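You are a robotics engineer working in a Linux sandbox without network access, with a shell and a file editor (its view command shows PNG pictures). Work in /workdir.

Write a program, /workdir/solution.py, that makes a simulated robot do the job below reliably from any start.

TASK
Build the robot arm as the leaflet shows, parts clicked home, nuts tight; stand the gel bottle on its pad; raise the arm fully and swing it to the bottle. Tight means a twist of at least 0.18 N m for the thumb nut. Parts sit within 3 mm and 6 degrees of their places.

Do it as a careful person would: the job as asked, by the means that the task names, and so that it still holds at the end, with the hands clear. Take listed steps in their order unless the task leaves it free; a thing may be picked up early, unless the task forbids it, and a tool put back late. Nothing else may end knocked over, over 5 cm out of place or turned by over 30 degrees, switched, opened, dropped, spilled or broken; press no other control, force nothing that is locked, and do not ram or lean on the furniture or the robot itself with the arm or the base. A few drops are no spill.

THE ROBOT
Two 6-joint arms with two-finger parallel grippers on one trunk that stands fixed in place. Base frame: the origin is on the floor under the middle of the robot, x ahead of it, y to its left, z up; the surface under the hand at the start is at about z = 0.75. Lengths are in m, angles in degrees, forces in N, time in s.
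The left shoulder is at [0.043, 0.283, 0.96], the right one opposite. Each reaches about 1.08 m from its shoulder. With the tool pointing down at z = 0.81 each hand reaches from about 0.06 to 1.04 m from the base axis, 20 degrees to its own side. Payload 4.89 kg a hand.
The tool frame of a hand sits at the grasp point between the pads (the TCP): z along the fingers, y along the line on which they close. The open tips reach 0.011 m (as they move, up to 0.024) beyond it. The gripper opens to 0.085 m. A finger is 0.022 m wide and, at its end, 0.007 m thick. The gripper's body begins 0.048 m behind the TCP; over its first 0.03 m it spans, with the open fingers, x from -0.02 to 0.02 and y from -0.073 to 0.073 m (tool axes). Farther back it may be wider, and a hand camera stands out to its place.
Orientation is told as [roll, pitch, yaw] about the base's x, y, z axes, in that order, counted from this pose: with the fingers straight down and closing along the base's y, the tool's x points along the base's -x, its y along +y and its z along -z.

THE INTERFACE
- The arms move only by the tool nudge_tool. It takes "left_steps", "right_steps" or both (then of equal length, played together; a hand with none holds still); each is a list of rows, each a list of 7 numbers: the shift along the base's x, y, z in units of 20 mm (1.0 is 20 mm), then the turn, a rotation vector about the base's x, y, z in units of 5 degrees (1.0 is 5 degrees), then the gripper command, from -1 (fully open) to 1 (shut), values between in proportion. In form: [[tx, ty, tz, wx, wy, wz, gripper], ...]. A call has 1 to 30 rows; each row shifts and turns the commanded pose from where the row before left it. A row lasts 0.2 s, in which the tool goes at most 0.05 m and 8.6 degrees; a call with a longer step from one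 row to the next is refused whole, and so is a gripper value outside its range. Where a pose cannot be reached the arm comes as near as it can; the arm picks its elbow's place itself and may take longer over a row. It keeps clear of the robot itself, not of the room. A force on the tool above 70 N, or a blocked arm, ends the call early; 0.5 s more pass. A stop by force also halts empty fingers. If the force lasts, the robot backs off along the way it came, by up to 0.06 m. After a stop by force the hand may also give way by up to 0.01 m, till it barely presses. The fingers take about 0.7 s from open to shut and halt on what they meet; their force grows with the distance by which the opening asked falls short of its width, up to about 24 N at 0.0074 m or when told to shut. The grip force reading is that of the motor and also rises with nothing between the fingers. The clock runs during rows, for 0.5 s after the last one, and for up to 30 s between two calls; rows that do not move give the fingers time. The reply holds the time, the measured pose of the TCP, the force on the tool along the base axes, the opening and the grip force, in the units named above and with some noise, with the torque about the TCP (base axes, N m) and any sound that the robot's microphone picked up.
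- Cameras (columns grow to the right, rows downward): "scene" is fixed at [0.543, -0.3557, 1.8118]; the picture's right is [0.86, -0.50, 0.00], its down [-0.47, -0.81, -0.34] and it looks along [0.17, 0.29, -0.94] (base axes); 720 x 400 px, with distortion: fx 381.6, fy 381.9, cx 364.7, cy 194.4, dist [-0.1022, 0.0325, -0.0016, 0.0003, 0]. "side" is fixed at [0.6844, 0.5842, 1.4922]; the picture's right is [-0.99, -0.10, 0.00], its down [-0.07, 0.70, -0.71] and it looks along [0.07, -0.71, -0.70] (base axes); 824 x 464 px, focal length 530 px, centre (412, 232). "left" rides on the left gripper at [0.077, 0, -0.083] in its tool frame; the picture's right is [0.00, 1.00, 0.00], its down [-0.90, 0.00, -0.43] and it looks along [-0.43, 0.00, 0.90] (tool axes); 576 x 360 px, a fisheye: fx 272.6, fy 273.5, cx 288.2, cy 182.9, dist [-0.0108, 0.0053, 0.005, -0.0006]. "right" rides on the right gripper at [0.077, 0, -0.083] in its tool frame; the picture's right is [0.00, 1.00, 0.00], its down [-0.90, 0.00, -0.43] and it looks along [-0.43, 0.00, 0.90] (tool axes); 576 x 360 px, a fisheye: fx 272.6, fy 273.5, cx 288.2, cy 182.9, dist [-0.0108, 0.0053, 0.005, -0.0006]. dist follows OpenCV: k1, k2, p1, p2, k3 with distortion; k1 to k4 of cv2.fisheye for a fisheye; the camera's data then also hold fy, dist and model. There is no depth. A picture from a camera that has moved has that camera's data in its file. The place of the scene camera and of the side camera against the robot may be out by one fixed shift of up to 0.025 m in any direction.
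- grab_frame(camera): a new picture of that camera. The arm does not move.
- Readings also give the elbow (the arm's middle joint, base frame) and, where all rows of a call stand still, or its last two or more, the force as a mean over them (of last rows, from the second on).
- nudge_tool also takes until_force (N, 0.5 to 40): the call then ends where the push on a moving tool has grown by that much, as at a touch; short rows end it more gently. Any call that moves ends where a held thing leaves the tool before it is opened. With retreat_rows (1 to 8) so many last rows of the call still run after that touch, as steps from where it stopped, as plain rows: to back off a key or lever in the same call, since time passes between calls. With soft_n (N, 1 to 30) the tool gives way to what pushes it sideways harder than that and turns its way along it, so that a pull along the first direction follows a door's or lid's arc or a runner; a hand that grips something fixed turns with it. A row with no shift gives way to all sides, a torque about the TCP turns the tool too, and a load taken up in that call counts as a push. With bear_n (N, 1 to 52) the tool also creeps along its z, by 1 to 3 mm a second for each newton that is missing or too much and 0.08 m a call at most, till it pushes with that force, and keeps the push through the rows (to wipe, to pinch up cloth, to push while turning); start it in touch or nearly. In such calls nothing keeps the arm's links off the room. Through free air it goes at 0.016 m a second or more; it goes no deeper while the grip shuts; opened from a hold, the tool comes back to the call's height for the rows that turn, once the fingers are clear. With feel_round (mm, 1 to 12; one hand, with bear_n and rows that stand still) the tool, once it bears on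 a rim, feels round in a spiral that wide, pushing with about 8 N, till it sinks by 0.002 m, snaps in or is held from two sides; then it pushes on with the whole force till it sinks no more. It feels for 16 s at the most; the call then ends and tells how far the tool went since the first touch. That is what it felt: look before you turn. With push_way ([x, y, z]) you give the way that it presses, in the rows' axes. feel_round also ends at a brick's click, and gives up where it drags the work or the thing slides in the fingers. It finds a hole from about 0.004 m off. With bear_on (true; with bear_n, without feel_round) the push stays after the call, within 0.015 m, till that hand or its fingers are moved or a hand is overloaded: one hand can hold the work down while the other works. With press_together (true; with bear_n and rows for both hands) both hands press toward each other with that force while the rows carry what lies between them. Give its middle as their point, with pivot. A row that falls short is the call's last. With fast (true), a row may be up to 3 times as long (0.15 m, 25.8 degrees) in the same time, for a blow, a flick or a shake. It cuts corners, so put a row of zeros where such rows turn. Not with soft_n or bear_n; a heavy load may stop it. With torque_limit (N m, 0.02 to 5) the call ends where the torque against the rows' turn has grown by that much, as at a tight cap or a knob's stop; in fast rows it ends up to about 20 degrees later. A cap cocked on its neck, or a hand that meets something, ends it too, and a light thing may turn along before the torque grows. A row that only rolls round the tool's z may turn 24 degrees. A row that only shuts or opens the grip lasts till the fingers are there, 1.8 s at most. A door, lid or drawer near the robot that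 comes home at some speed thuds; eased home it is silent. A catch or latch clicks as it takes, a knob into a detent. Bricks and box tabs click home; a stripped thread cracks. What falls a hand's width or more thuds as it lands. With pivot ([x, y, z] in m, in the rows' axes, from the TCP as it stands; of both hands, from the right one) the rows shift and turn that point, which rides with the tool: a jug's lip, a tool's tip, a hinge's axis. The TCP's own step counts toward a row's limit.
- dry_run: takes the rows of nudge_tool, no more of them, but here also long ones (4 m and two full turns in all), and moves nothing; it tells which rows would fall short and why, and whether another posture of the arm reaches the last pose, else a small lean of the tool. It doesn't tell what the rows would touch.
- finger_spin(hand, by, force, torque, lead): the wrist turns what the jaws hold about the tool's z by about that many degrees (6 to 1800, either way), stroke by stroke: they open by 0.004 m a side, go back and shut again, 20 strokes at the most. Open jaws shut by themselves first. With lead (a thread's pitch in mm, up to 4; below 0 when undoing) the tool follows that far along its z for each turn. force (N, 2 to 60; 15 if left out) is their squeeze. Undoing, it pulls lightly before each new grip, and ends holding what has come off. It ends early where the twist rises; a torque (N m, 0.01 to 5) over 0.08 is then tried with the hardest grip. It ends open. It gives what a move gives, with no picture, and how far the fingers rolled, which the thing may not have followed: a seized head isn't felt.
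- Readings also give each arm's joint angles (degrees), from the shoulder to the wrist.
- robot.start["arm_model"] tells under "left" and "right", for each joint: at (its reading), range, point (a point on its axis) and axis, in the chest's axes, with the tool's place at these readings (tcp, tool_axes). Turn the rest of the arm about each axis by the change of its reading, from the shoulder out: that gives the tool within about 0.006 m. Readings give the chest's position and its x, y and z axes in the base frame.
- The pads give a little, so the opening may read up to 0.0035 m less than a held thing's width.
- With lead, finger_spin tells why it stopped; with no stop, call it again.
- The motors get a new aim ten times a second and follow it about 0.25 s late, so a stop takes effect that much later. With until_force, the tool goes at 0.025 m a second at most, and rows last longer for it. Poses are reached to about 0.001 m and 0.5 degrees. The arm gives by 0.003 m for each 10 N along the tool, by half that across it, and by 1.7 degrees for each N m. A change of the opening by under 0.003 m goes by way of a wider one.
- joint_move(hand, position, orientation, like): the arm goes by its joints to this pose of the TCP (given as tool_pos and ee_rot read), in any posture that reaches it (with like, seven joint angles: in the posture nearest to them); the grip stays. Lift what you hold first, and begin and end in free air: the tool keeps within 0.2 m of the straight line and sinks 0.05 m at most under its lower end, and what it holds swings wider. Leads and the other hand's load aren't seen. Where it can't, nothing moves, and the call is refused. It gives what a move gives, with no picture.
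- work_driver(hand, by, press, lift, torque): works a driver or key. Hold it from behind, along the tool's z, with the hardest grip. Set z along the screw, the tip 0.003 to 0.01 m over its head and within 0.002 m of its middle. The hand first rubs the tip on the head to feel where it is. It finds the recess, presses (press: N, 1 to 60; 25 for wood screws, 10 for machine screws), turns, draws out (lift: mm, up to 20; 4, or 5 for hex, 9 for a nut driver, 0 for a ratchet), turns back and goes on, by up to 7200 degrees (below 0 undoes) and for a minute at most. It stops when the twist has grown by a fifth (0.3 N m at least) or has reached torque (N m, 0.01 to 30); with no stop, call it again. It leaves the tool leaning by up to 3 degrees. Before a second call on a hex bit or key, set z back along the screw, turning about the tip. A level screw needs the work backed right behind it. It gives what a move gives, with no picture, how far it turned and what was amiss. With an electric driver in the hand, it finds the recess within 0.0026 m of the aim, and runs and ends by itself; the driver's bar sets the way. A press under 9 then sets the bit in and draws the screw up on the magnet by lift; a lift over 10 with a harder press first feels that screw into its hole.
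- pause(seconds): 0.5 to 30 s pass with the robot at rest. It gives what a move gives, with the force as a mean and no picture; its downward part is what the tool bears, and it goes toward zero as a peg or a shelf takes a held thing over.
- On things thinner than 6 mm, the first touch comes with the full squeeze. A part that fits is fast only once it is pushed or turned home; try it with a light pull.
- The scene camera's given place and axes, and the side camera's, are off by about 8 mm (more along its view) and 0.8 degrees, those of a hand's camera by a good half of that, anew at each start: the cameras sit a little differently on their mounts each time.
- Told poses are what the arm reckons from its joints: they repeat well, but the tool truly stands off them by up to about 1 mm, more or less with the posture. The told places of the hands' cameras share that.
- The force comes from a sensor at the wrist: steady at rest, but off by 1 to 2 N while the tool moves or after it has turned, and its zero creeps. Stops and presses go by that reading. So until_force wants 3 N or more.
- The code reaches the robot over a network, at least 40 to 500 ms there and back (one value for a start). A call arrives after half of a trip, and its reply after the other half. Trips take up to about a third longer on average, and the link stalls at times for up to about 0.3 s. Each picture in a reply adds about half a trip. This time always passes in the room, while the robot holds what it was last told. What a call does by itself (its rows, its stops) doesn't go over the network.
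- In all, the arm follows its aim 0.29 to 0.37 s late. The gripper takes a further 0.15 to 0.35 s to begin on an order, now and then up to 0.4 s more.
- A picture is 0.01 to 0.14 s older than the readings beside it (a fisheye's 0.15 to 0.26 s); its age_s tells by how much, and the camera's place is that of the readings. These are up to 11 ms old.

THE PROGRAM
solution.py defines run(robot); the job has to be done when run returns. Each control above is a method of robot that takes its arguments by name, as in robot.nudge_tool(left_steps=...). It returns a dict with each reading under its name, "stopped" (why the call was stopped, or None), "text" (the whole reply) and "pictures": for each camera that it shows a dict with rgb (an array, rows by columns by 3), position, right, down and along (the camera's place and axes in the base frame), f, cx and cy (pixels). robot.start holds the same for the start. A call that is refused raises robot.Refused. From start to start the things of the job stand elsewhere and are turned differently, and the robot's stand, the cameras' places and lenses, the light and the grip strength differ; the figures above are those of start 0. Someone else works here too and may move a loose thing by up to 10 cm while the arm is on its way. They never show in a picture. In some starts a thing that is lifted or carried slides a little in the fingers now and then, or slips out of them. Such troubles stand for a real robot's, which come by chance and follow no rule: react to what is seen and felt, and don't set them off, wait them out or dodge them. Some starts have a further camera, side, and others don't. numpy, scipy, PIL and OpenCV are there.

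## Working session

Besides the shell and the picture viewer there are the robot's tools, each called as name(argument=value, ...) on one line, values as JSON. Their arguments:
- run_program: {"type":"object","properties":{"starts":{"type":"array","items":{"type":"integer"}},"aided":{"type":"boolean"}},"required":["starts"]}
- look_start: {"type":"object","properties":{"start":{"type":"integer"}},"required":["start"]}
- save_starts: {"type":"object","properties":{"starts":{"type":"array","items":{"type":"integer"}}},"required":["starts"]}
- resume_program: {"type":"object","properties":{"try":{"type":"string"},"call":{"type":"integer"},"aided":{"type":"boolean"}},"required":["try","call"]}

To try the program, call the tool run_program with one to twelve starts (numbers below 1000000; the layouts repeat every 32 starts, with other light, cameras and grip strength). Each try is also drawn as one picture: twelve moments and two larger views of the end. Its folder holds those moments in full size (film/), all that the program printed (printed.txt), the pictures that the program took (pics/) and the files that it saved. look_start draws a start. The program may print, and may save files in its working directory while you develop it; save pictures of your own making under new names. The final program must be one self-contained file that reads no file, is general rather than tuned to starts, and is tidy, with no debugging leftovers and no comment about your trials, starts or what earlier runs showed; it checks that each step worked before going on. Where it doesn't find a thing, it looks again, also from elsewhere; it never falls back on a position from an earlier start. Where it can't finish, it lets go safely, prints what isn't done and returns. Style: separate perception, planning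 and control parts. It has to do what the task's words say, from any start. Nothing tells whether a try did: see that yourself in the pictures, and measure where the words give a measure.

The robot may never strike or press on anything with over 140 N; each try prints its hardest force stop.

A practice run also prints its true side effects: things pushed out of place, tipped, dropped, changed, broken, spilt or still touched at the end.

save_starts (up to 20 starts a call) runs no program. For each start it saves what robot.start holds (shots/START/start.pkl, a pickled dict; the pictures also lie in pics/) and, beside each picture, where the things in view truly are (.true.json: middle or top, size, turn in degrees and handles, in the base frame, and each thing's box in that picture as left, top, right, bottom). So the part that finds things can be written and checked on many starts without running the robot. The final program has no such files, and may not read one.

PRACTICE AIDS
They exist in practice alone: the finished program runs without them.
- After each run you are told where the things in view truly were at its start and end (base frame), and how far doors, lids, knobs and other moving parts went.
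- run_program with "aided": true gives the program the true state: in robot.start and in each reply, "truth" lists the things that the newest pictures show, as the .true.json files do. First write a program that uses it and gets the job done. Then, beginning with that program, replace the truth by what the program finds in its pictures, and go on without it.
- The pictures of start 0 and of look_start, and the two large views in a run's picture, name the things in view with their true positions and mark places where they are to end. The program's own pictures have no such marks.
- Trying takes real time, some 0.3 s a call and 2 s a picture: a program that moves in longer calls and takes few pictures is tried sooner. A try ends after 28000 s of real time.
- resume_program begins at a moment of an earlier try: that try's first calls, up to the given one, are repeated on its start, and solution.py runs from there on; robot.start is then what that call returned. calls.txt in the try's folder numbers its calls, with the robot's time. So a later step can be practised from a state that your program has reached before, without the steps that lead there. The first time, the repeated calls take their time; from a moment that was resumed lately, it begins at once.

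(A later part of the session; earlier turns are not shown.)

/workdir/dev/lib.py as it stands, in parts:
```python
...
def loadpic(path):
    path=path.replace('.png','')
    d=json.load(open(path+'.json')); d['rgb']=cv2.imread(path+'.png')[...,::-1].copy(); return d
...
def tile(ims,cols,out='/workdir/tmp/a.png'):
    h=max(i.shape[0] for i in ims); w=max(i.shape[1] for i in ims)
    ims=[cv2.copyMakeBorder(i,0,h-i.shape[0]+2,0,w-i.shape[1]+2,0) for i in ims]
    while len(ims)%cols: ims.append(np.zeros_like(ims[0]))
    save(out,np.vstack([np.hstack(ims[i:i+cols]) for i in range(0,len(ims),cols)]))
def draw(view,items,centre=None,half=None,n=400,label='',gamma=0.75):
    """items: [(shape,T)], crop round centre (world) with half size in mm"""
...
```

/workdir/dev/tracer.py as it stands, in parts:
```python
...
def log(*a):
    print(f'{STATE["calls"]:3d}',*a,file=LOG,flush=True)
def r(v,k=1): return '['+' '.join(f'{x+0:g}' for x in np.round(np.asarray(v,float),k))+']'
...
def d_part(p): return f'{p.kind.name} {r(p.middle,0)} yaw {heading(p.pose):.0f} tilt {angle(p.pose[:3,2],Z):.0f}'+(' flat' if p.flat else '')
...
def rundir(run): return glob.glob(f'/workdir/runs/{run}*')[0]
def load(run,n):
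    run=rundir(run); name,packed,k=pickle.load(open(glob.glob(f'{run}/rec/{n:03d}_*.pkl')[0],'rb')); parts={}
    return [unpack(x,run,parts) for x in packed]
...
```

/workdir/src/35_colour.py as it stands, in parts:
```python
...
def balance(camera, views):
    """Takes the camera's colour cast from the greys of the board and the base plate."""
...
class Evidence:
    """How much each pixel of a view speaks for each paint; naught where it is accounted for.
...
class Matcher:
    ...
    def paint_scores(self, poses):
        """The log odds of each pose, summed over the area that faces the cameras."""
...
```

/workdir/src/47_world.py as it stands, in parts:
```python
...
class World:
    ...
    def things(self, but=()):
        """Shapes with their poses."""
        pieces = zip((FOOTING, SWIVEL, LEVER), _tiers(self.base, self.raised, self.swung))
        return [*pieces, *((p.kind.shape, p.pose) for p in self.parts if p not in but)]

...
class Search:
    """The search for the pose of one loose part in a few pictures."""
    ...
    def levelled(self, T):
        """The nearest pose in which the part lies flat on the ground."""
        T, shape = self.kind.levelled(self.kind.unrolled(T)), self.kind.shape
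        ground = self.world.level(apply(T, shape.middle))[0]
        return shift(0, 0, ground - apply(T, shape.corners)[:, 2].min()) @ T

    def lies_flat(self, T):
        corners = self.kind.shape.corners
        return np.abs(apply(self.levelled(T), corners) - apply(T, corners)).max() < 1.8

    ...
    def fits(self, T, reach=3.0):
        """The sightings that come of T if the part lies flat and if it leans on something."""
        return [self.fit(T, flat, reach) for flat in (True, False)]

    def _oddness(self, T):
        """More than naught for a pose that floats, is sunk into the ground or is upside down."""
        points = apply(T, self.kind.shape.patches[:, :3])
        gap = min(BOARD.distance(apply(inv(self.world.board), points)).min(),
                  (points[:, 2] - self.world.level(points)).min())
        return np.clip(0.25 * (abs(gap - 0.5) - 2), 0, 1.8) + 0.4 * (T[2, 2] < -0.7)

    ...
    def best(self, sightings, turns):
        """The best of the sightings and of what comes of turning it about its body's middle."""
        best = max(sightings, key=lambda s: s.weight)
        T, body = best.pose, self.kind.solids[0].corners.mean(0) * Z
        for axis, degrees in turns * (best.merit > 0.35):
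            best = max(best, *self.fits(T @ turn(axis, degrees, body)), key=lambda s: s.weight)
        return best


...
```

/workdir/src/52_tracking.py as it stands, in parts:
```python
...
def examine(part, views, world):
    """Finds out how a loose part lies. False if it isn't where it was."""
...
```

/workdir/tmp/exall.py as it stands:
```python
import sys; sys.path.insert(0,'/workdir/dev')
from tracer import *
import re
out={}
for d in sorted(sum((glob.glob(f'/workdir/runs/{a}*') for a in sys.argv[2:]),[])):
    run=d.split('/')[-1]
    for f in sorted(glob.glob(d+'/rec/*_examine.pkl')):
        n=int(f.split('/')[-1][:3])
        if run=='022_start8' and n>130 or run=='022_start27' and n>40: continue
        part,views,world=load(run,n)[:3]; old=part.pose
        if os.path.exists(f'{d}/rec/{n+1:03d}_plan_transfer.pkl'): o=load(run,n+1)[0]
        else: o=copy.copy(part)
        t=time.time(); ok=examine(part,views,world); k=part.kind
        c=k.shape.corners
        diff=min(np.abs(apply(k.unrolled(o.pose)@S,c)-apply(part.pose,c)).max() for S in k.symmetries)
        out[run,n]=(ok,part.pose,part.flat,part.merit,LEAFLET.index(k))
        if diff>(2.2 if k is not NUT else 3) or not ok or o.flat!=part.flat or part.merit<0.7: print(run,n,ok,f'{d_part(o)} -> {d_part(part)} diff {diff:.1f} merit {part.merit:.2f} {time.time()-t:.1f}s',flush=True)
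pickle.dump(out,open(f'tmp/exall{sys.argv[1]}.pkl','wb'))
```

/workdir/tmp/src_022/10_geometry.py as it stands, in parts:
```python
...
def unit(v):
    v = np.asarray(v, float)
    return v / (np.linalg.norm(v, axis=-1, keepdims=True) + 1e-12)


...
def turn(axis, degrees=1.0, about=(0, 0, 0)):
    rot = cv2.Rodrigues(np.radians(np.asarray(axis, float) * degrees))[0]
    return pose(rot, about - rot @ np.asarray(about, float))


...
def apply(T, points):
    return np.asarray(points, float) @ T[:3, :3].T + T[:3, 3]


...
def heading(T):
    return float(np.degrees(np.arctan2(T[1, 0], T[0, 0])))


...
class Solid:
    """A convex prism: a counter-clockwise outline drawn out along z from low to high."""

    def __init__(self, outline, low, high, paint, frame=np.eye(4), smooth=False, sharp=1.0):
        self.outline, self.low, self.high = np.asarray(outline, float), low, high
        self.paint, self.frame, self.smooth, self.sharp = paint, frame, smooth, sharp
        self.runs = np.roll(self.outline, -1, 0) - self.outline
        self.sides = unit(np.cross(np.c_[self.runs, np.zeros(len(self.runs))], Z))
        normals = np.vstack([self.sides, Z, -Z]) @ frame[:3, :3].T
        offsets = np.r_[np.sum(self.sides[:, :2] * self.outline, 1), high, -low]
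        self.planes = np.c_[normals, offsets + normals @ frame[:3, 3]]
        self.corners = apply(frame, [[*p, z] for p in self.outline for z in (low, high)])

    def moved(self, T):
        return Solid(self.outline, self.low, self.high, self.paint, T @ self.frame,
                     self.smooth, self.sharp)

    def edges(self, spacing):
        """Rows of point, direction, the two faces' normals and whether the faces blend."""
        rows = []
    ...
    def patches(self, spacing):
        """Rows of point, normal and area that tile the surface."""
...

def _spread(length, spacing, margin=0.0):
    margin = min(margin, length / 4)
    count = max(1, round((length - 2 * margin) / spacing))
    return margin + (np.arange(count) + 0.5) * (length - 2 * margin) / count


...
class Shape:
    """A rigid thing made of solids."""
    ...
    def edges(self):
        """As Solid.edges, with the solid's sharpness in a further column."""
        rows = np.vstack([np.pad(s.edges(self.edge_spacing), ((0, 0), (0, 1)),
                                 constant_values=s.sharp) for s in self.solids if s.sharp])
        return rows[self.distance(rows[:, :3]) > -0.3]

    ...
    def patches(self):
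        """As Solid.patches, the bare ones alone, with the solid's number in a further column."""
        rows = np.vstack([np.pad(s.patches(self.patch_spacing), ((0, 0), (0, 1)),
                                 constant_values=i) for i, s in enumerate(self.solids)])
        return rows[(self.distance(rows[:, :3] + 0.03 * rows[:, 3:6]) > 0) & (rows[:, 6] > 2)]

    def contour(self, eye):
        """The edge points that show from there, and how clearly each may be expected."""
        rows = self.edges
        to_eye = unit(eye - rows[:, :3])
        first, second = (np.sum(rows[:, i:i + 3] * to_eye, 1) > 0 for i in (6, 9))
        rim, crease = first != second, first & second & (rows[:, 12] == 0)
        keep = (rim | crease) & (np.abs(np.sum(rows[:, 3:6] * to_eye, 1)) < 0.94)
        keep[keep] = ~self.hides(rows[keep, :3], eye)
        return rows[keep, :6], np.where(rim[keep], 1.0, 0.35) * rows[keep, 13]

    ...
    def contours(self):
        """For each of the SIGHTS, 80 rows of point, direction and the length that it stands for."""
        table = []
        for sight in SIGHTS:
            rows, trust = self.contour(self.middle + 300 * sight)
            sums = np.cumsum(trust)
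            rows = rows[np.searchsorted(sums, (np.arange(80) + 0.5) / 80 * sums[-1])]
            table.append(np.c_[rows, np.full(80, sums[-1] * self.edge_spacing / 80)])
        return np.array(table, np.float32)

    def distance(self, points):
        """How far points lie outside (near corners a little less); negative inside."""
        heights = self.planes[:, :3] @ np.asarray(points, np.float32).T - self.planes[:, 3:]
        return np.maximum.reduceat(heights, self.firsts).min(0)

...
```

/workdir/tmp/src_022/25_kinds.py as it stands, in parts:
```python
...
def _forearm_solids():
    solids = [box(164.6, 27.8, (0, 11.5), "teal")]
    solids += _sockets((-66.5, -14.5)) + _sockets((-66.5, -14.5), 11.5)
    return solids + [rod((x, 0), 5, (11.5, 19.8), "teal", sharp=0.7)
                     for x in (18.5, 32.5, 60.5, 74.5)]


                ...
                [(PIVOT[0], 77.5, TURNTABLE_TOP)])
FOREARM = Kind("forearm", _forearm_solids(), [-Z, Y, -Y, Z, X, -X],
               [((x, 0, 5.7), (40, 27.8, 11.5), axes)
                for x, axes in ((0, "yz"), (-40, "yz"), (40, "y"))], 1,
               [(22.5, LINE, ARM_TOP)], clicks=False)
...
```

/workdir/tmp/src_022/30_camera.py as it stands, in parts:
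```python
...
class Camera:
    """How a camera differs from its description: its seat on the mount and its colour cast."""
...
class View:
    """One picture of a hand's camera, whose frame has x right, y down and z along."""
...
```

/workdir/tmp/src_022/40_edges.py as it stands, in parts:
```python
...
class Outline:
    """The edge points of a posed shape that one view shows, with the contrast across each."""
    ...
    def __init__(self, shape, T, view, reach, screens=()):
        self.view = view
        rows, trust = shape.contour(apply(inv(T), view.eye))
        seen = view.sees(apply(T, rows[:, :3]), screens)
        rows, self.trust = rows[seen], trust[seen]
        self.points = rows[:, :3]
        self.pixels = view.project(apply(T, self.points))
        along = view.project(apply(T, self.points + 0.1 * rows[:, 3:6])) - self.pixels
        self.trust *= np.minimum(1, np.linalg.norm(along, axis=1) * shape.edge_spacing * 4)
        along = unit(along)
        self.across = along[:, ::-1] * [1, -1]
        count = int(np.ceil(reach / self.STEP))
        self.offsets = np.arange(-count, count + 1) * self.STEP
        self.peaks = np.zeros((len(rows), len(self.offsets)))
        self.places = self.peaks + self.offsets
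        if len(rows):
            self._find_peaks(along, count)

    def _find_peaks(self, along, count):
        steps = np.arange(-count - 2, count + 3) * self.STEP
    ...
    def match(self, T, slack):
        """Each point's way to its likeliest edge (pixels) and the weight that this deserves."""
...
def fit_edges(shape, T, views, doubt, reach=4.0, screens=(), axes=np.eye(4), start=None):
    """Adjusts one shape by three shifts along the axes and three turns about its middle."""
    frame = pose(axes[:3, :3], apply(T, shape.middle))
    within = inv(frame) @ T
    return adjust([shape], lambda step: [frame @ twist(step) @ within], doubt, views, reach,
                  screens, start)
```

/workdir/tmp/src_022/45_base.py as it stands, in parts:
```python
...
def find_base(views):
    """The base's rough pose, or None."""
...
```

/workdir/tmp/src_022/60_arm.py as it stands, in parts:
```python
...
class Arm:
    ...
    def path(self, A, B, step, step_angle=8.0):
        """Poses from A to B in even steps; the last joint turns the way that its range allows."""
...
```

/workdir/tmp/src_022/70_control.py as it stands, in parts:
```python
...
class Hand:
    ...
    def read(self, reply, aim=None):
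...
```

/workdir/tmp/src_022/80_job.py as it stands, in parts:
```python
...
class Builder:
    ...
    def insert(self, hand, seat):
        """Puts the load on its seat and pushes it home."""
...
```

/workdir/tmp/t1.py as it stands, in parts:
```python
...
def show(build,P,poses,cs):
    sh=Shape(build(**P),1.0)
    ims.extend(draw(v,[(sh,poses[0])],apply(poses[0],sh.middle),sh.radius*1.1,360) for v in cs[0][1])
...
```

```bash
cd /workdir && sed -i 's/in turns \* (best.merit > 0.35):/in turns if best.merit > 0.35 else ():/' src/47_world.py; export OMP_NUM_THREADS=1; (python tmp/exall.py a 021 > tmp/exa.txt 2>&1 &  python tmp/exall.py b 022 > tmp/exb.txt 2>&1; wait); cat tmp/exa.txt tmp/exb.txt
```

```text
021_start21 78 False thumb nut [723 21 767] yaw -88 tilt 0 flat -> thumb nut [723 21 767] yaw -88 tilt 0 flat diff 0.0 merit -0.40 0.2s
021_start21 154 True gel bottle [700 -363 801] yaw -113 tilt 0 flat -> gel bottle [700 -363 801] yaw -113 tilt 0 flat diff 0.1 merit 0.67 1.4s
021_start21 158 True gel bottle [700 -363 801] yaw -113 tilt 0 flat -> gel bottle [697 -362 801] yaw -110 tilt 4 diff 6.5 merit 0.70 1.2s
021_start28 42 True counterweight [743 326 759] yaw -103 tilt 0 flat -> counterweight [743 326 759] yaw 77 tilt 0 flat diff 0.0 merit 0.70 1.1s
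021_start4 9 False cell [698 27 770] yaw -54 tilt 0 flat -> cell [698 27 770] yaw -54 tilt 0 flat diff 0.0 merit -0.38 0.2s
021_start4 87 True thumb nut [588 -136 767] yaw 87 tilt 0 flat -> thumb nut [588 -136 767] yaw 52 tilt 0 flat diff 1.2 merit 0.51 1.3s
021_start4 101 True thumb nut [786 1 767] yaw 0 tilt 0 flat -> thumb nut [786 1 767] yaw 48 tilt 0 flat diff 0.7 merit 0.67 1.4s
022_start0 37 True counterweight [659 -57 764] yaw 179 tilt 37 -> counterweight [660 -51 759] yaw 178 tilt 0 flat diff 15.1 merit 0.71 1.3s
022_start0 135 True gel bottle [812 -445 801] yaw 176 tilt 0 flat -> gel bottle [813 -445 801] yaw -172 tilt 0 flat diff 3.8 merit 0.66 1.8s
022_start0 148 True gel bottle [842 -457 801] yaw 164 tilt 0 flat -> gel bottle [842 -457 801] yaw 165 tilt 0 flat diff 0.4 merit 0.64 1.6s
022_start10 79 True counterweight [853 -408 763] yaw -154 tilt 36 -> counterweight [855 -413 759] yaw -152 tilt 0 flat diff 14.9 merit 0.75 1.6s
022_start10 84 True counterweight [851 -402 761] yaw 25 tilt 34 -> counterweight [854 -409 759] yaw -152 tilt 0 flat diff 14.2 merit 0.78 1.6s
022_start10 110 True forearm [716 -275 777] yaw 91 tilt 0 -> forearm [716 -275 769] yaw 91 tilt 180 flat diff 28.1 merit 0.98 2.5s
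022_start21 146 True gel bottle [700 -363 801] yaw -113 tilt 0 flat -> gel bottle [700 -363 801] yaw -117 tilt 0 flat diff 1.2 merit 0.66 1.3s
022_start27 22 True battery cover [899 175 767] yaw -87 tilt 119 -> battery cover [907 175 766] yaw 93 tilt 90 flat diff 154.9 merit 0.79 3.2s
022_start27 27 True battery cover [639 378 827] yaw 122 tilt 90 flat -> battery cover [632 375 828] yaw -46 tilt 90 flat diff 155.1 merit 0.75 3.2s
022_start27 31 True battery cover [631 382 827] yaw 129 tilt 90 flat -> battery cover [634 375 828] yaw -35 tilt 90 flat diff 154.9 merit 0.75 3.3s
022_start27 35 True battery cover [631 381 827] yaw 121 tilt 90 flat -> battery cover [633 375 828] yaw -44 tilt 90 flat diff 154.8 merit 0.75 3.1s
022_start27 39 True battery cover [631 381 827] yaw 127 tilt 90 flat -> battery cover [633 375 828] yaw 121 tilt 90 flat diff 15.8 merit 0.75 3.0s
022_start31 90 True gripper block [793 84 771] yaw -90 tilt 0 flat -> gripper block [793 84 771] yaw -90 tilt 3 diff 1.8 merit 0.86 1.7s
022_start31 132 True gel bottle [747 -387 801] yaw 116 tilt 0 flat -> gel bottle [747 -387 801] yaw 111 tilt 0 flat diff 1.7 merit 0.64 1.5s
022_start31 143 True gel bottle [806 -269 824] yaw 90 tilt 0 flat -> gel bottle [806 -262 824] yaw 38 tilt 0 flat diff 19.0 merit 0.65 1.7s
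022_start31 169 True gel bottle [803 -264 823] yaw -75 tilt 5 -> gel bottle [806 -265 823] yaw -91 tilt 0 flat diff 12.2 merit 0.68 1.5s
022_start8 31 True counterweight [658 102 769] yaw 54 tilt 0 flat -> counterweight [659 102 769] yaw 54 tilt 0 flat diff 0.2 merit 0.69 2.3s
022_start8 45 True shoulder motor [560 75 798] yaw -94 tilt 0 flat -> shoulder motor [560 75 798] yaw -94 tilt 0 flat diff 0.0 merit 0.69 1.7s
022_start8 62 True forearm [523 -280 843] yaw 168 tilt 90 flat -> forearm [516 -275 843] yaw 169 tilt 90 flat diff 29.7 merit 0.75 2.3s
022_start8 75 True forearm [644 -423 767] yaw -179 tilt 5 -> forearm [644 -423 759] yaw -179 tilt 175 diff 28.1 merit 0.99 3.8s
022_start8 88 True forearm [697 -468 767] yaw 30 tilt 5 -> forearm [698 -467 758] yaw 30 tilt 175 diff 28.0 merit 1.04 2.6s
022_start8 101 True forearm [700 -466 767] yaw -122 tilt 4 -> forearm [700 -466 759] yaw -122 tilt 176 diff 28.0 merit 1.04 2.4s
022_start8 114 True forearm [701 -469 767] yaw 55 tilt 5 -> forearm [701 -468 759] yaw 55 tilt 175 diff 28.0 merit 1.02 2.5s
022_start8 127 True forearm [699 -470 767] yaw 59 tilt 5 -> forearm [700 -469 759] yaw 59 tilt 175 diff 28.0 merit 1.03 2.5s
```

```bash
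cd /workdir
OMP_NUM_THREADS=1 python - <<'E'
import sys; sys.path.insert(0,'/workdir/dev')
from tracer import *
ims=[]
for run,n in (('022_start10',110),('022_start8',57),('022_start31',57),('022_start0',63),('022_start21',59),('022_start8',75),('022_start8',88),('021_start4',0),('021_start5',0),('021_start28',0)):
    if n==0:
        n=[int(l.split('#')[1].split()[0]) for l in open(rundir(run)+'/log.txt') if 'examine True forearm' in l][0]
    part,views,world=load(run,n)[:3]; examine(part,views,world)
    s=Search(part.kind,[Evidence(v, world.things([part]),part) for v in views],world,[part])
    T=part.pose
    if T[2,2]<0: T=T@turn(X,180,(0,0,5.75))
    out=[]
    for P in (T,T@turn(X,180,(0,0,5.75))):
        f=fit_edges(FOREARM.shape,P,s.views,[3,3,3,8,8,8],3,s.screens)
        peg=[0,0]
        for v in views:
            o=Outline(FOREARM.shape,f.pose,v,2,s.screens); k=o.points[:,2]>11.7
            peg[0]+=o.trust[k].sum(); peg[1]+=o.match(f.pose,1.2)[1][k].sum()
        out.append(f'w {f.weight:.0f} want {f.wanted:.0f} paint {0.02*s.matcher.paint_scores([f.pose])[0]:.0f} odd {s._oddness(f.pose):.2f} pegs {peg[1]:.0f}/{peg[0]:.0f}')
    print(run,n,' | '.join(out))
    if len(ims)<8: ims+=[draw(views[0],[(FOREARM.shape,T)],apply(T,[46,0,12]),45,360,run),draw(views[0],[],apply(T,[46,0,12]),45,360,run)]
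tile(ims,4)
E
```

```text
022_start10 110 w 301 want 714 paint 423 odd 0.00 pegs 18/80 | w 293 want 590 paint 440 odd 0.40 pegs 0/0
022_start8 57 w 270 want 741 paint 358 odd 0.00 pegs 13/85 | w 271 want 614 paint 374 odd 0.40 pegs 0/0
022_start31 57 w 274 want 682 paint 157 odd 0.00 pegs 22/74 | w 259 want 566 paint 162 odd 1.62 pegs 0/0
022_start0 63 w 347 want 681 paint 454 odd 0.00 pegs 18/70 | w 338 want 576 paint 473 odd 1.96 pegs 0/0
022_start21 59 w 277 want 701 paint 346 odd 0.00 pegs 19/78 | w 262 want 579 paint 360 odd 0.76 pegs 0/0
022_start8 75 w 242 want 628 paint 280 odd 0.00 pegs 2/72 | w 258 want 513 paint 297 odd 0.40 pegs 0/0
022_start8 88 w 318 want 741 paint 364 odd 0.00 pegs 2/82 | w 343 want 617 paint 385 odd 0.40 pegs 0/0
021_start4 77 w 332 want 716 paint 417 odd 0.00 pegs 22/78 | w 324 want 596 paint 433 odd 1.38 pegs 0/0
021_start5 52 w 291 want 699 paint 427 odd 0.00 pegs 27/75 | w 280 want 598 paint 442 odd 0.77 pegs 6/8
021_start28 63 w 370 want 718 paint 453 odd 0.00 pegs 23/77 | w 359 want 601 paint 471 odd 1.97 pegs 0/0
```

View /workdir/tmp/a.png

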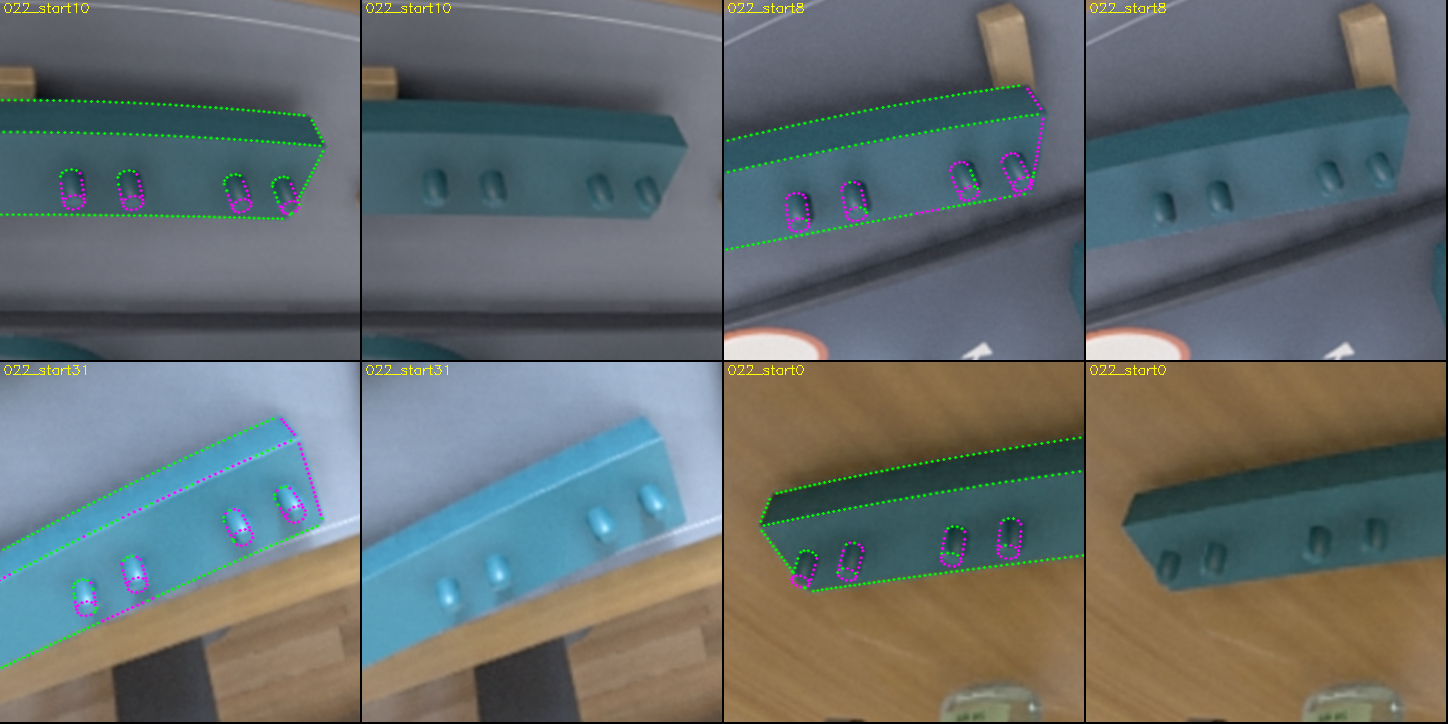

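```bash
cd /workdir && python - <<'E'
p='src/10_geometry.py'; s=open(p).read()
s=s.replace('''    """A convex prism: a counter-clockwise outline drawn out along z from low to high."""

    def __init__(self, outline, low, high, paint, frame=np.eye(4), smooth=False, sharp=1.0):
        self.outline, self.low, self.high = np.asarray(outline, float), low, high
        self.paint, self.frame, self.smooth, self.sharp = paint, frame, smooth, sharp
''','''    """A convex prism: a counter-clockwise outline drawn out along z from low to high.

    sharp: how much its edges count in a picture. contrast: how strongly they show.
    """

    def __init__(self, outline, low, high, paint, frame=np.eye(4), smooth=False, sharp=1.0,
                 contrast=1.0):
        self.outline, self.low, self.high = np.asarray(outline, float), low, high
        self.paint, self.frame, self.smooth = paint, frame, smooth
        self.sharp, self.contrast = sharp, contrast
''')
s=s.replace('''                     self.smooth, self.sharp)
''','''                     self.smooth, self.sharp, self.contrast)
''')
s=s.replace('''        """As Solid.edges, with the solid's sharpness in a further column."""
        rows = np.vstack([np.pad(s.edges(self.edge_spacing), ((0, 0), (0, 1)),
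                                 constant_values=s.sharp) for s in self.solids if s.sharp])
''','''        """As Solid.edges, with the solid's sharpness and contrast in further columns."""
        rows = np.vstack([_tagged(s.edges(self.edge_spacing), s.sharp, s.contrast)
                          for s in self.solids if s.sharp])
''')
s=s.replace('''        rows = np.vstack([np.pad(s.patches(self.patch_spacing), ((0, 0), (0, 1)),
                                 constant_values=i) for i, s in enumerate(self.solids)])
        return rows[(self.distance(rows[:, :3] + 0.03 * rows[:, 3:6]) > 0) & (rows[:, 6] > 2)]
''','''        rows = np.vstack([_tagged(s.patches(self.patch_spacing), i)
                          for i, s in enumerate(self.solids)])
        broad = Shape([s for s in self.solids if np.ptp(s.outline, axis=0).max() > 6])
        return rows[(broad.distance(rows[:, :3] + 0.03 * rows[:, 3:6]) > 0) & (rows[:, 6] > 2)]
''')
s=s.replace('''        """The edge points that show from there, and how clearly each may be expected."""''','''        """The edges that show from there: points and directions, weights and contrasts."""''')
s=s.replace("return rows[keep, :6], np.where(rim[keep], 1.0, 0.35) * rows[keep, 13]","return rows[keep, :6], np.where(rim[keep], 1.0, 0.35) * rows[keep, 13], rows[keep, 14]")
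s=s.replace("rows, trust = self.contour(self.middle + 300 * sight)","rows, trust, _ = self.contour(self.middle + 300 * sight)")
s=s.replace('''def _spread(length''','''def _tagged(rows, *values):
    return np.c_[rows, np.tile(values, (len(rows), 1))]


def _spread(length''',1)
open(p,'w').write(s)
p='src/40_edges.py'; s=open(p).read()
s=s.replace("rows, trust = shape.contour(","rows, trust, contrast = shape.contour(")
s=s.replace('''            self._find_peaks(along, count)
''','''            self._find_peaks(along, count)
            self.peaks /= contrast[seen, None]
''')
open(p,'w').write(s)
p='src/20_models.py'; s=open(p).read()
s=s.replace('''(11.5, 19.8), "teal", sharp=0.7)''','''(11.5, 19.3), None, sharp=0.8, contrast=0.45)''')
open(p,'w').write(s)
p='src/25_kinds.py'; s=open(p).read()
s=s.replace('''_forearm_solids(), [-Z, Y, -Y, Z, X, -X],''','''_forearm_solids(), [-Z, Y, -Y, unit([-8.3, 0, 98.3]), X, -X],''')
open(p,'w').write(s)
E
cat > tmp/fore.py <<'E'
import sys; sys.path.insert(0,'/workdir/dev')
from tracer import *
for run,n in (('022_start10',110),('022_start8',57),('022_start31',57),('022_start0',63),('022_start21',59),('022_start8',75),('022_start8',88),('022_start8',101),('021_start4',77),('021_start5',52),('021_start28',63)):
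    part,views,world=load(run,n)[:3]; examine(part,views,world)
    s=Search(part.kind,[Evidence(v, world.things([part]),part) for v in views],world,[part])
    T=part.pose
    if T[2,2]<0: T=T@turn(X,180,(0,0,5.75))
    out=[]
    for P in (T,T@turn(X,180,(0,0,5.75))):
        f=fit_edges(FOREARM.shape,P,s.views,[3,3,3,8,8,8],3,s.screens)
        peg=[0,0]
        for v in views:
            o=Outline(FOREARM.shape,f.pose,v,2,s.screens); k=o.points[:,2]>11.7
            peg[0]+=o.trust[k].sum(); peg[1]+=o.match(f.pose,1.2)[1][k].sum()
        out.append(f'w {f.weight:.0f} paint {0.02*s.matcher.paint_scores([f.pose])[0]:.0f} odd {s._oddness(f.pose):.2f} pegs {peg[1]:.0f}/{peg[0]:.0f} tot '+' '.join(f'{x.weight:.0f}' for x in s.fits(P)))
    print(run,n,d_part(part)[-14:],' | '.join(out))
E
OMP_NUM_THREADS=1 python tmp/fore.py;  OMP_NUM_THREADS=1 python tmp/show.py 022_start27:22 27 31 35 39 021_start21:158
```

```text
022_start10 110  yaw 91 tilt 0 w 302 paint 437 odd 0.00 pegs 18/80 tot 173 739 | w 293 paint 440 odd 0.40 pegs 0/0 tot 323 723
022_start8 57  yaw 78 tilt 0 w 270 paint 372 odd 0.00 pegs 13/85 tot 85 642 | w 271 paint 374 odd 0.40 pegs 0/0 tot 255 635
022_start31 57 yaw -89 tilt 5 w 275 paint 160 odd 0.00 pegs 22/74 tot 62 435 | w 260 paint 162 odd 1.62 pegs 0/0 tot 40 383
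022_start0 63 19 tilt 0 flat w 347 paint 470 odd 0.00 pegs 18/70 tot 827 817 | w 338 paint 473 odd 1.96 pegs 0/0 tot 253 763
022_start21 59 yaw -90 tilt 0 w 278 paint 358 odd 0.00 pegs 19/78 tot 104 636 | w 263 paint 360 odd 0.76 pegs 0/0 tot 270 605
022_start8 75  tilt 175 flat w 242 paint 298 odd 0.00 pegs 2/72 tot 213 540 | w 258 paint 297 odd 0.40 pegs 0/0 tot 554 546
022_start8 88  tilt 175 flat w 318 paint 381 odd 0.00 pegs 2/82 tot 219 699 | w 343 paint 384 odd 0.40 pegs 0/0 tot 726 718
022_start8 101  tilt 175 flat w 306 paint 455 odd 0.00 pegs 2/85 tot 254 762 | w 331 paint 457 odd 0.40 pegs 0/0 tot 780 778
021_start4 77 aw -105 tilt 8 w 332 paint 430 odd 0.00 pegs 22/78 tot 226 763 | w 324 paint 433 odd 1.38 pegs 0/0 tot 110 723
021_start5 52 w -114 tilt 16 w 291 paint 438 odd 0.00 pegs 27/75 tot 455 729 | w 281 paint 442 odd 0.77 pegs 6/8 tot 312 704
021_start28 63 16 tilt 0 flat w 370 paint 470 odd 0.00 pegs 23/77 tot 851 840 | w 359 paint 471 odd 1.97 pegs 0/0 tot 263 782
```

View /workdir/tmp/a.png

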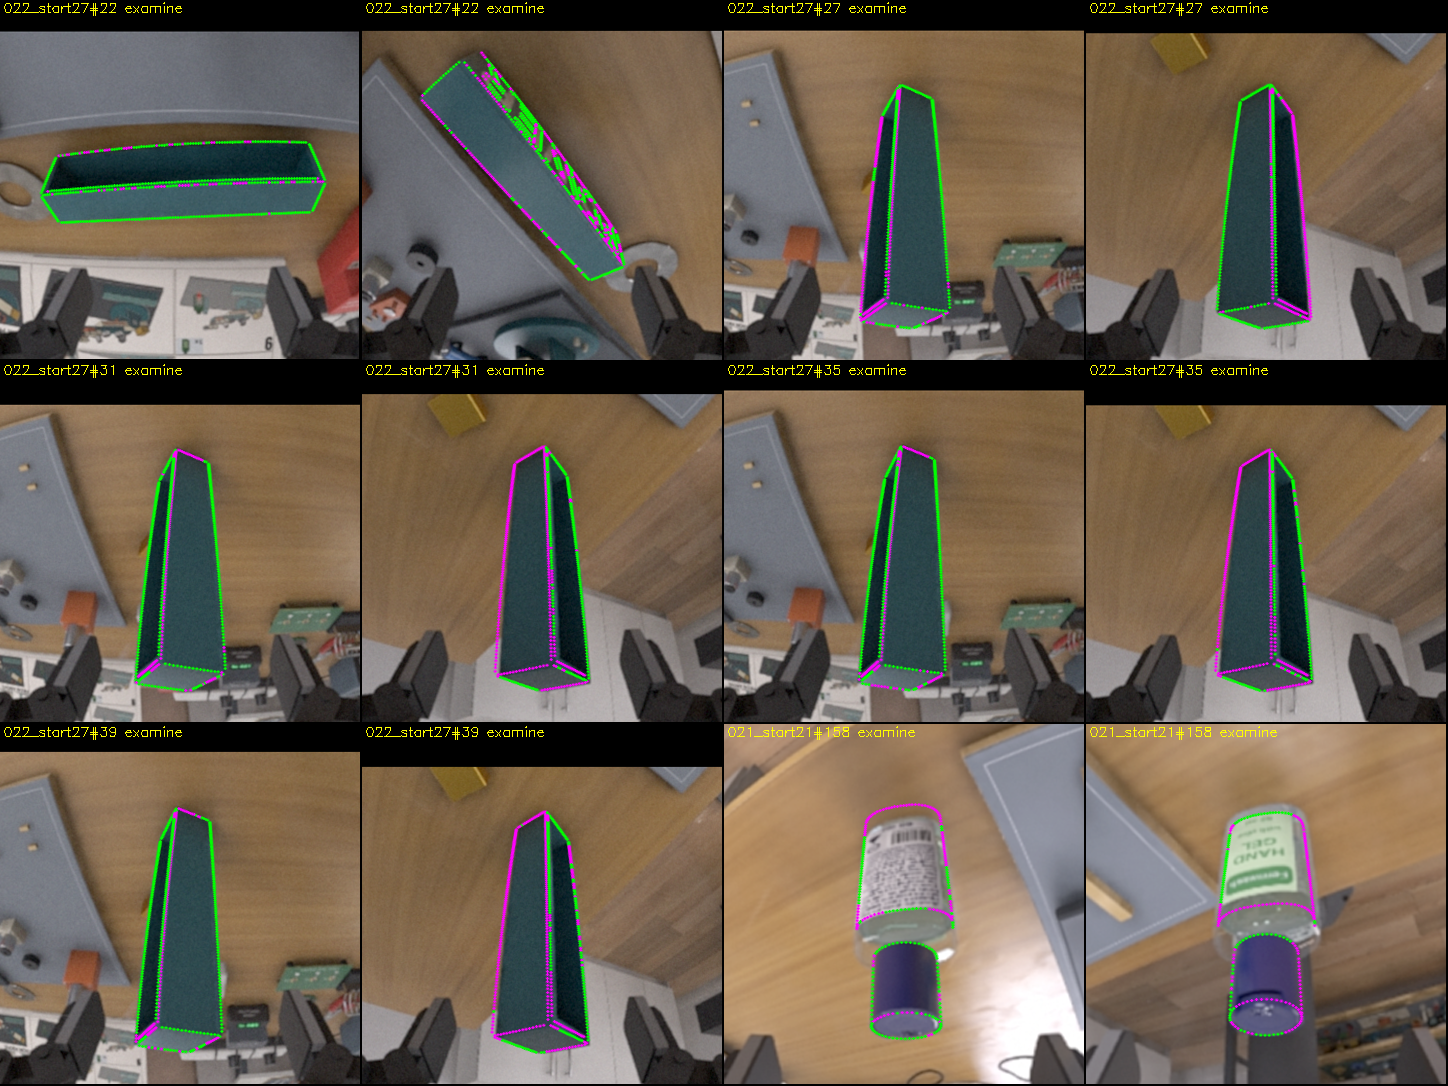

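```bash
cd /workdir && python - <<'E'
p='src/25_kinds.py'; s=open(p).read()
assert '''(11.5, 19.8), "teal", sharp=0.7)''' in s
s=s.replace('''(11.5, 19.8), "teal", sharp=0.7)''','''(11.5, 19.3), None, sharp=0.8, contrast=0.45)''')
open(p,'w').write(s)
p='src/47_world.py'; s=open(p).read()
s=s.replace("return np.abs(apply(self.levelled(T), corners) - apply(T, corners)).max() < 1.8","return np.abs(apply(self.levelled(T), corners) - apply(T, corners))[:, 2].max() < 1.8")
open(p,'w').write(s)
E
OMP_NUM_THREADS=1 python tmp/fore.py
```

```text
022_start10 110  yaw 91 tilt 0 w 326 paint 423 odd 0.00 pegs 37/92 tot 171 749 | w 292 paint 431 odd 0.40 pegs 0/0 tot 310 713
022_start8 57  yaw 78 tilt 0 w 295 paint 358 odd 0.00 pegs 33/97 tot 94 653 | w 270 paint 371 odd 0.40 pegs 0/0 tot 242 631
022_start31 57 yaw -89 tilt 5 w 289 paint 153 odd 0.00 pegs 33/84 tot 60 442 | w 260 paint 157 odd 1.50 pegs 0/0 tot 34 381
022_start0 63 19 tilt 0 flat w 363 paint 456 odd 0.00 pegs 31/80 tot 830 819 | w 338 paint 462 odd 1.84 pegs 0/0 tot 242 756
022_start21 59 yaw -90 tilt 0 w 298 paint 345 odd 0.00 pegs 35/89 tot 107 642 | w 263 paint 352 odd 0.74 pegs 0/0 tot 260 597
022_start8 75  tilt 175 flat w 242 paint 283 odd 0.00 pegs 4/82 tot 200 526 | w 257 paint 295 odd 0.40 pegs 0/0 tot 551 544
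022_start8 88  tilt 175 flat w 318 paint 367 odd 0.00 pegs 6/94 tot 205 685 | w 343 paint 377 odd 0.40 pegs 0/0 tot 718 710
022_start8 101  tilt 175 flat w 307 paint 440 odd 0.00 pegs 5/97 tot 240 747 | w 331 paint 446 odd 0.40 pegs 0/0 tot 769 768
021_start4 77 aw -105 tilt 8 w 351 paint 418 odd 0.00 pegs 38/89 tot 232 769 | w 324 paint 425 odd 1.26 pegs 0/0 tot 99 718
021_start5 52 w -114 tilt 16 w 314 paint 425 odd 0.00 pegs 47/85 tot 457 739 | w 277 paint 433 odd 0.65 pegs 0/0 tot 304 694
021_start28 63 16 tilt 0 flat w 387 paint 455 odd 0.00 pegs 36/87 tot 853 842 | w 360 paint 461 odd 1.84 pegs 0/0 tot 254 776
```

```bash
cd /workdir && grep -h calibrate runs/022_start0/log.txt; grep calibrate runs/02[12]*/log.txt | grep -v start0 | awk '{print $1,$NF}' | tr '\n' ' ' | sed 's#runs/##g; s#/log.txt:##g'; OMP_NUM_THREADS=1 python - <<'E'
import sys; sys.path.insert(0,'/workdir/dev')
from tracer import *
kinds,views,world=load('022_start0',1)[:3]
print(len(views))
tile([draw(v,[(BASE,world.base)],apply(world.base,BASE.middle),210,480,v.num) for v in views[-6:]],3)
E
```

```text
 25 calibrate [-0.77 -0.27 -8.28 0.15 0.22 0.13] [852.4 -198 760 0 0 -104.7] 0.19
 32 calibrate [1.02 -0.27 -1.45 0.18 -0.15 0.21] [849.6 -194.5 759.9 0 0 -105.6] 0.10
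 57 calibrate [0.51 1.6 -10.27 0.53 0.21 0.22] [851.8 -197.1 759.9 0 0 -104.7] 0.18
 64 calibrate [1.37 0.66 -2.16 0.2 -0.05 -0.03] [847.6 -193.3 760.1 0 0 -105.9] 0.10
 89 calibrate [-1.61 -0.15 -9.7 0.15 0.3 0.14] [887.2 -214.2 760.2 0 0 -84] 0.59
 96 calibrate [-0.26 1.88 -9.64 0.04 0.23 -0.3] [888 -214.5 760.5 0.1 0 -84.1] 0.64
021_start21 0.57 021_start21 0.58 021_start28 0.54 021_start28 0.68 021_start4 0.56 021_start4 0.66 021_start5 0.55 021_start5 0.64 022_start10 0.59 022_start10 0.62 022_start21 0.56 022_start21 0.58 022_start27 0.52 022_start27 0.64 022_start31 0.59 022_start31 0.62 022_start8 0.57 022_start8 0.62 18
```

View /workdir/tmp/a.png

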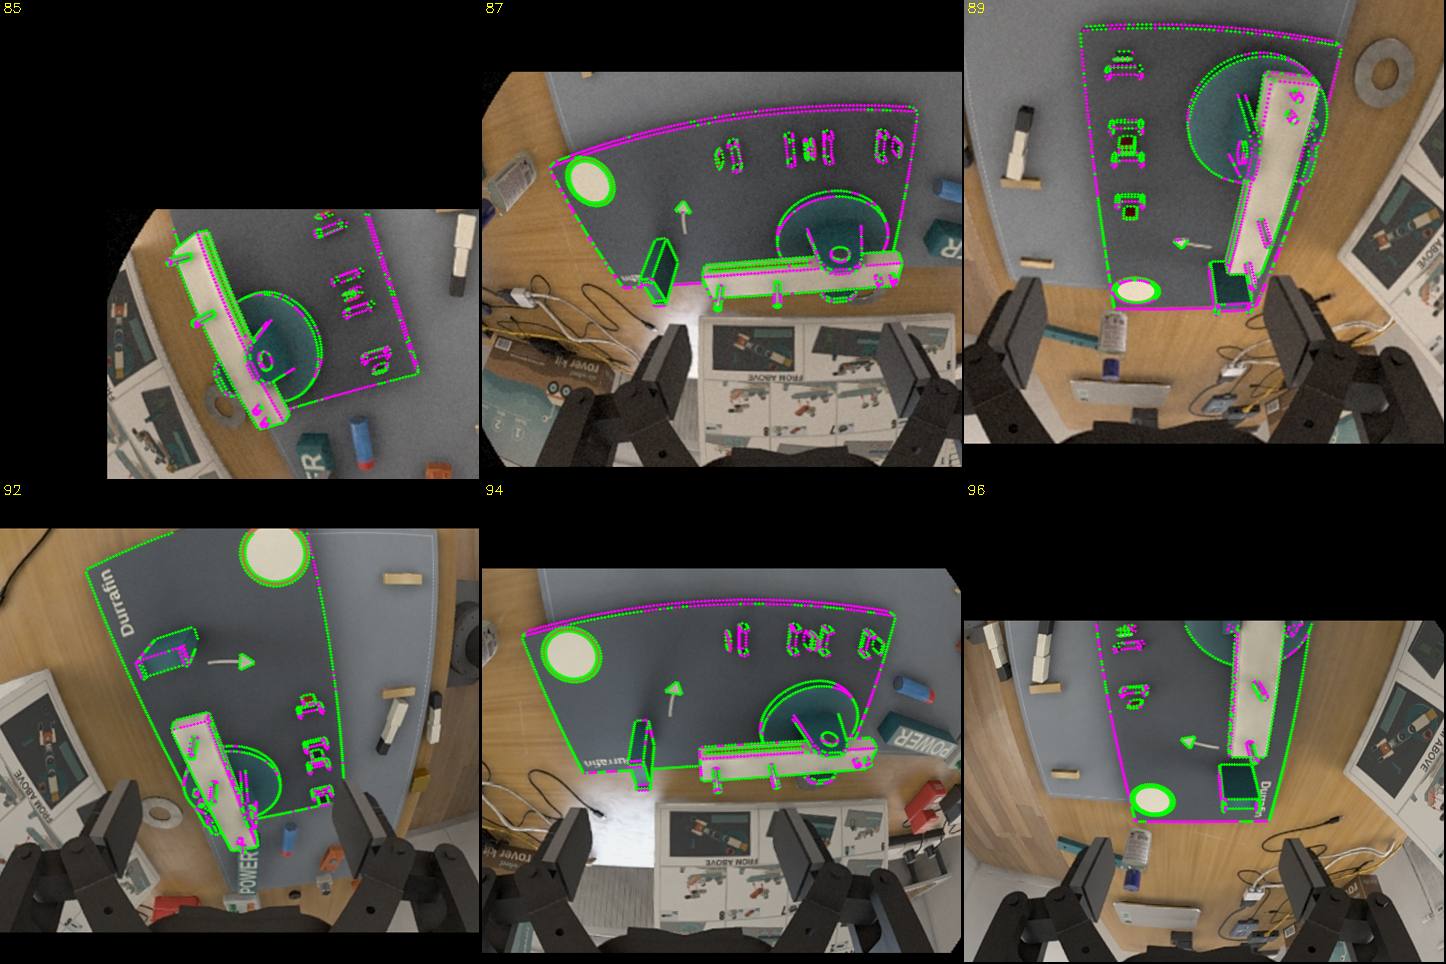

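```bash
cd /workdir && cat dev/data.py; ls runs/022_start0/pics | head -8; ls runs/022_start0/rec | head -5
```

```text
from mech import *
SETS={int(f.split('start')[-1].split('/')[0]):f for f in sorted(glob.glob('/workdir/runs/*/data.pkl'))}
def survey(n,cams=None):
    out,truth=pickle.load(open(SETS[n],'rb')); V=[]
    cams=cams or dict(left=Camera(),right=Camera())
    for o in out:
        v=View(o['pic'],cams[o['side']],o['gap']); v.side=o['side']; v.tag=o['tag']; V.append(v)
    return V,truth,cams
CAL=pickle.load(open('/workdir/tmp/cal.pkl','rb'))
def calibrated(n):
    c,B,board=CAL[n]
    V,truth,cams=survey(n,{k:Camera(*v) for k,v in c.items()})
    return V,truth,blend(B['left'],B['right'],0.5),board
KN={'blue cell':CELL,'battery cover':COVER,'brass counterweight':WEIGHT,'orange shoulder motor':SHOULDER,'cream wrist motor':WRIST,'orange gripper block':BLOCK,'jaw':JAW,'teal forearm':FOREARM,'thumb nut':NUT,'hand gel bottle':BOTTLE}
def nearest_truth(tr,kind,mid):
    c=[(np.linalg.norm((np.array(t['centre'])*1000-mid)[:2]),t) for t in tr if KN.get(t['name']) is kind]
    return min(c,key=lambda x:x[0]) if c else (999,None)
def world_of(n,clutter=True):
    V,tr,base,board=calibrated(n); W=World(base,board)
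    W.parts=[Part(LEAFLET[i],T,f) for i,T,f in pickle.load(open(f'/workdir/tmp/parts{n}.pkl','rb'))]
    if clutter: W.clutter=find_clutter(V,W)
    return W,V,tr
def arms_of(n):
    st=pickle.load(open(f'/workdir/shots/{n}/start.pkl','rb')); return [Arm(st,'left'),Arm(st,'right')]
000_left.json
000_left.png
000_right.json
000_right.png
000_scene.json
000_scene.png
000_side.json
000_side.png
001_find_parts.pkl
002_plan_transfer.pkl
003_plan_transfer.pkl
004_examine.pkl
005_plan_transfer.pkl
```

```bash
cd /workdir && ls runs/022_start0/pics | sed -n '9,14p'; cat > dev/surveys.py <<'E'
"""all recorded surveys: name -> (views with fresh cameras, layout number)"""
from tracer import *
def names():
    old=[f.split('/')[-2] for f in sorted(glob.glob('/workdir/runs/*/data.pkl'))]
    new=[d.split('/')[-1] for d in sorted(glob.glob('/workdir/runs/*')) if d.split('/')[-1]>='021' and os.path.exists(d+'/rec/001_find_parts.pkl')]
    return old+new
def truth_of(name):
    n=int(name.split('start')[1])%32; t={}
    for f in glob.glob(f'/workdir/shots/{n}/pics/*.true.json'):
        for q in json.load(open(f))['things']: t[q['name'],tuple(q.get('centre',q.get('top',[0]))) ]=q
    return list(t.values())
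def views_of(name):
    d='/workdir/runs/'+name; cams=dict(left=Camera(),right=Camera()); V=[]
    if os.path.exists(d+'/data.pkl'):
        for o in pickle.load(open(d+'/data.pkl','rb'))[0]: V.append(View(o['pic'],cams[o['side']],o['gap']))
    else:
        for f in [f for f in sorted(glob.glob(d+'/pics/*.png')) if '/000_' not in f][:18]:
            V.append(View(loadpic(f),cams[f[:-4].split('_')[-1]],85.3))
    return V,cams
E
cat > tmp/base.py <<'E'
import sys; sys.path.insert(0,'/workdir/dev')
from surveys import *
for name in (sys.argv[1:] or names()):
    V,cams=views_of(name); V=V[:12]
    for c in cams.values(): balance(c,[v for v in V if v.camera is c])
    t=time.time(); T=find_base(V); q=[q for q in truth_of(name) if q['name']=='arm base'][0]
    print(name,r(cams['left'].cast,2),r(cams['right'].cast,2),None if T is None else (r(T[:2,3]-np.array(q['centre'][:2])*1000),round((heading(T)-q['yaw']+180)%360-180,1)),f'{time.time()-t:.1f}s',flush=True)
E
OMP_NUM_THREADS=1 python tmp/base.py
```

```text
002_left.json
002_left.png
003_right.json
003_right.png
006_left.json
006_left.png
010_start6 [0.12 0.03 0.07] [-0.12 0.02 0.06] ('[-3.9 -0.8]', -1.4) 2.7s
010_start7 [-0.08 -0.04 -0.05] [-0.23 -0.09 -0.07] ('[-0.7 -2.1]', -1.3) 2.7s
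016_start0 [-0.05 0.06 0.08] [-0.11 0.01 0.06] ('[-41 21.4]', -21.5) 1.4s
016_start10 [0.16 0.04 -0.01] [0.13 0.03 0] ('[-0.5 1.9]', 0.3) 1.6s
016_start13 [-0.09 0.03 0.04] [-0.01 -0.02 0.01] ('[-2.7 3.6]', 0.9) 1.9s
016_start14 [-0.05 -0.01 -0.06] [-0.18 -0.05 -0.04] ('[-6.1 -4.1]', 0.1) 1.8s
016_start19 [-0.04 0.03 0.04] [-0.05 0.01 0.02] ('[0.4 1.9]', -0.1) 1.2s
016_start2 [-0.02 -0.02 -0.01] [-0.16 0 0] ('[2.1 -1.6]', 0.8) 1.4s
016_start21 [0.07 -0.02 -0.05] [0.07 0.02 -0.03] ('[-5.2 -0.1]', 0.3) 1.6s
016_start27 [-0.03 0.03 0.02] [-0.08 0.03 0.02] ('[1.6 1.6]', 0.0) 2.2s
016_start28 [0.29 0.02 0.05] [0.27 0.03 0.05] ('[-4.5 2.3]', -1.6) 1.5s
016_start4 [-0.11 -0.02 -0.06] [0 -0.14 -0.11] ('[0.2 -1.8]', -0.6) 1.8s
016_start5 [-0.11 0.07 0.03] [0 0.02 0.02] ('[-2.4 -2.9]', -0.5) 2.1s
016_start8 [-0.13 0 -0.04] [-0.12 -0.01 -0.06] ('[-5.9 10.2]', -0.6) 2.0s
021_start21 [0.07 -0.02 -0.06] [0.07 0.02 -0.03] ('[-4.2 -1.1]', 0.7) 1.7s
021_start28 [0.3 0.01 0.03] [0.27 0.03 0.05] ('[-4.1 1.5]', -1.5) 1.6s
021_start4 [-0.11 -0.02 -0.06] [0 -0.13 -0.1] ('[0.5 -5.6]', -0.5) 2.1s
021_start5 [-0.12 0.07 0.03] [0 0.02 0.02] ('[-6.7 1.7]', -3.8) 2.3s
022_start0 [-0.01 0.06 0.08] [-0.11 0.01 0.06] ('[-40.9 22]', -21.6) 1.4s
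022_start10 [0.14 0.04 -0.01] [0.13 0.03 0] ('[-0.2 2.1]', 0.7) 1.8s
022_start21 [0.07 -0.02 -0.06] [0.07 0.02 -0.03] ('[-4.3 -0.7]', 0.7) 2.2s
022_start27 [-0.03 0.03 0.02] [-0.08 0.04 0.02] ('[1.8 1.2]', 0.3) 2.5s
022_start31 [0.34 -0.05 -0.06] [0.41 -0.04 -0.04] ('[-8.1 -5.8]', 0.3) 1.8s
022_start8 [-0.13 0 -0.04] [-0.13 -0.01 -0.06] ('[-7.1 9.6]', -1.1) 1.8s
```

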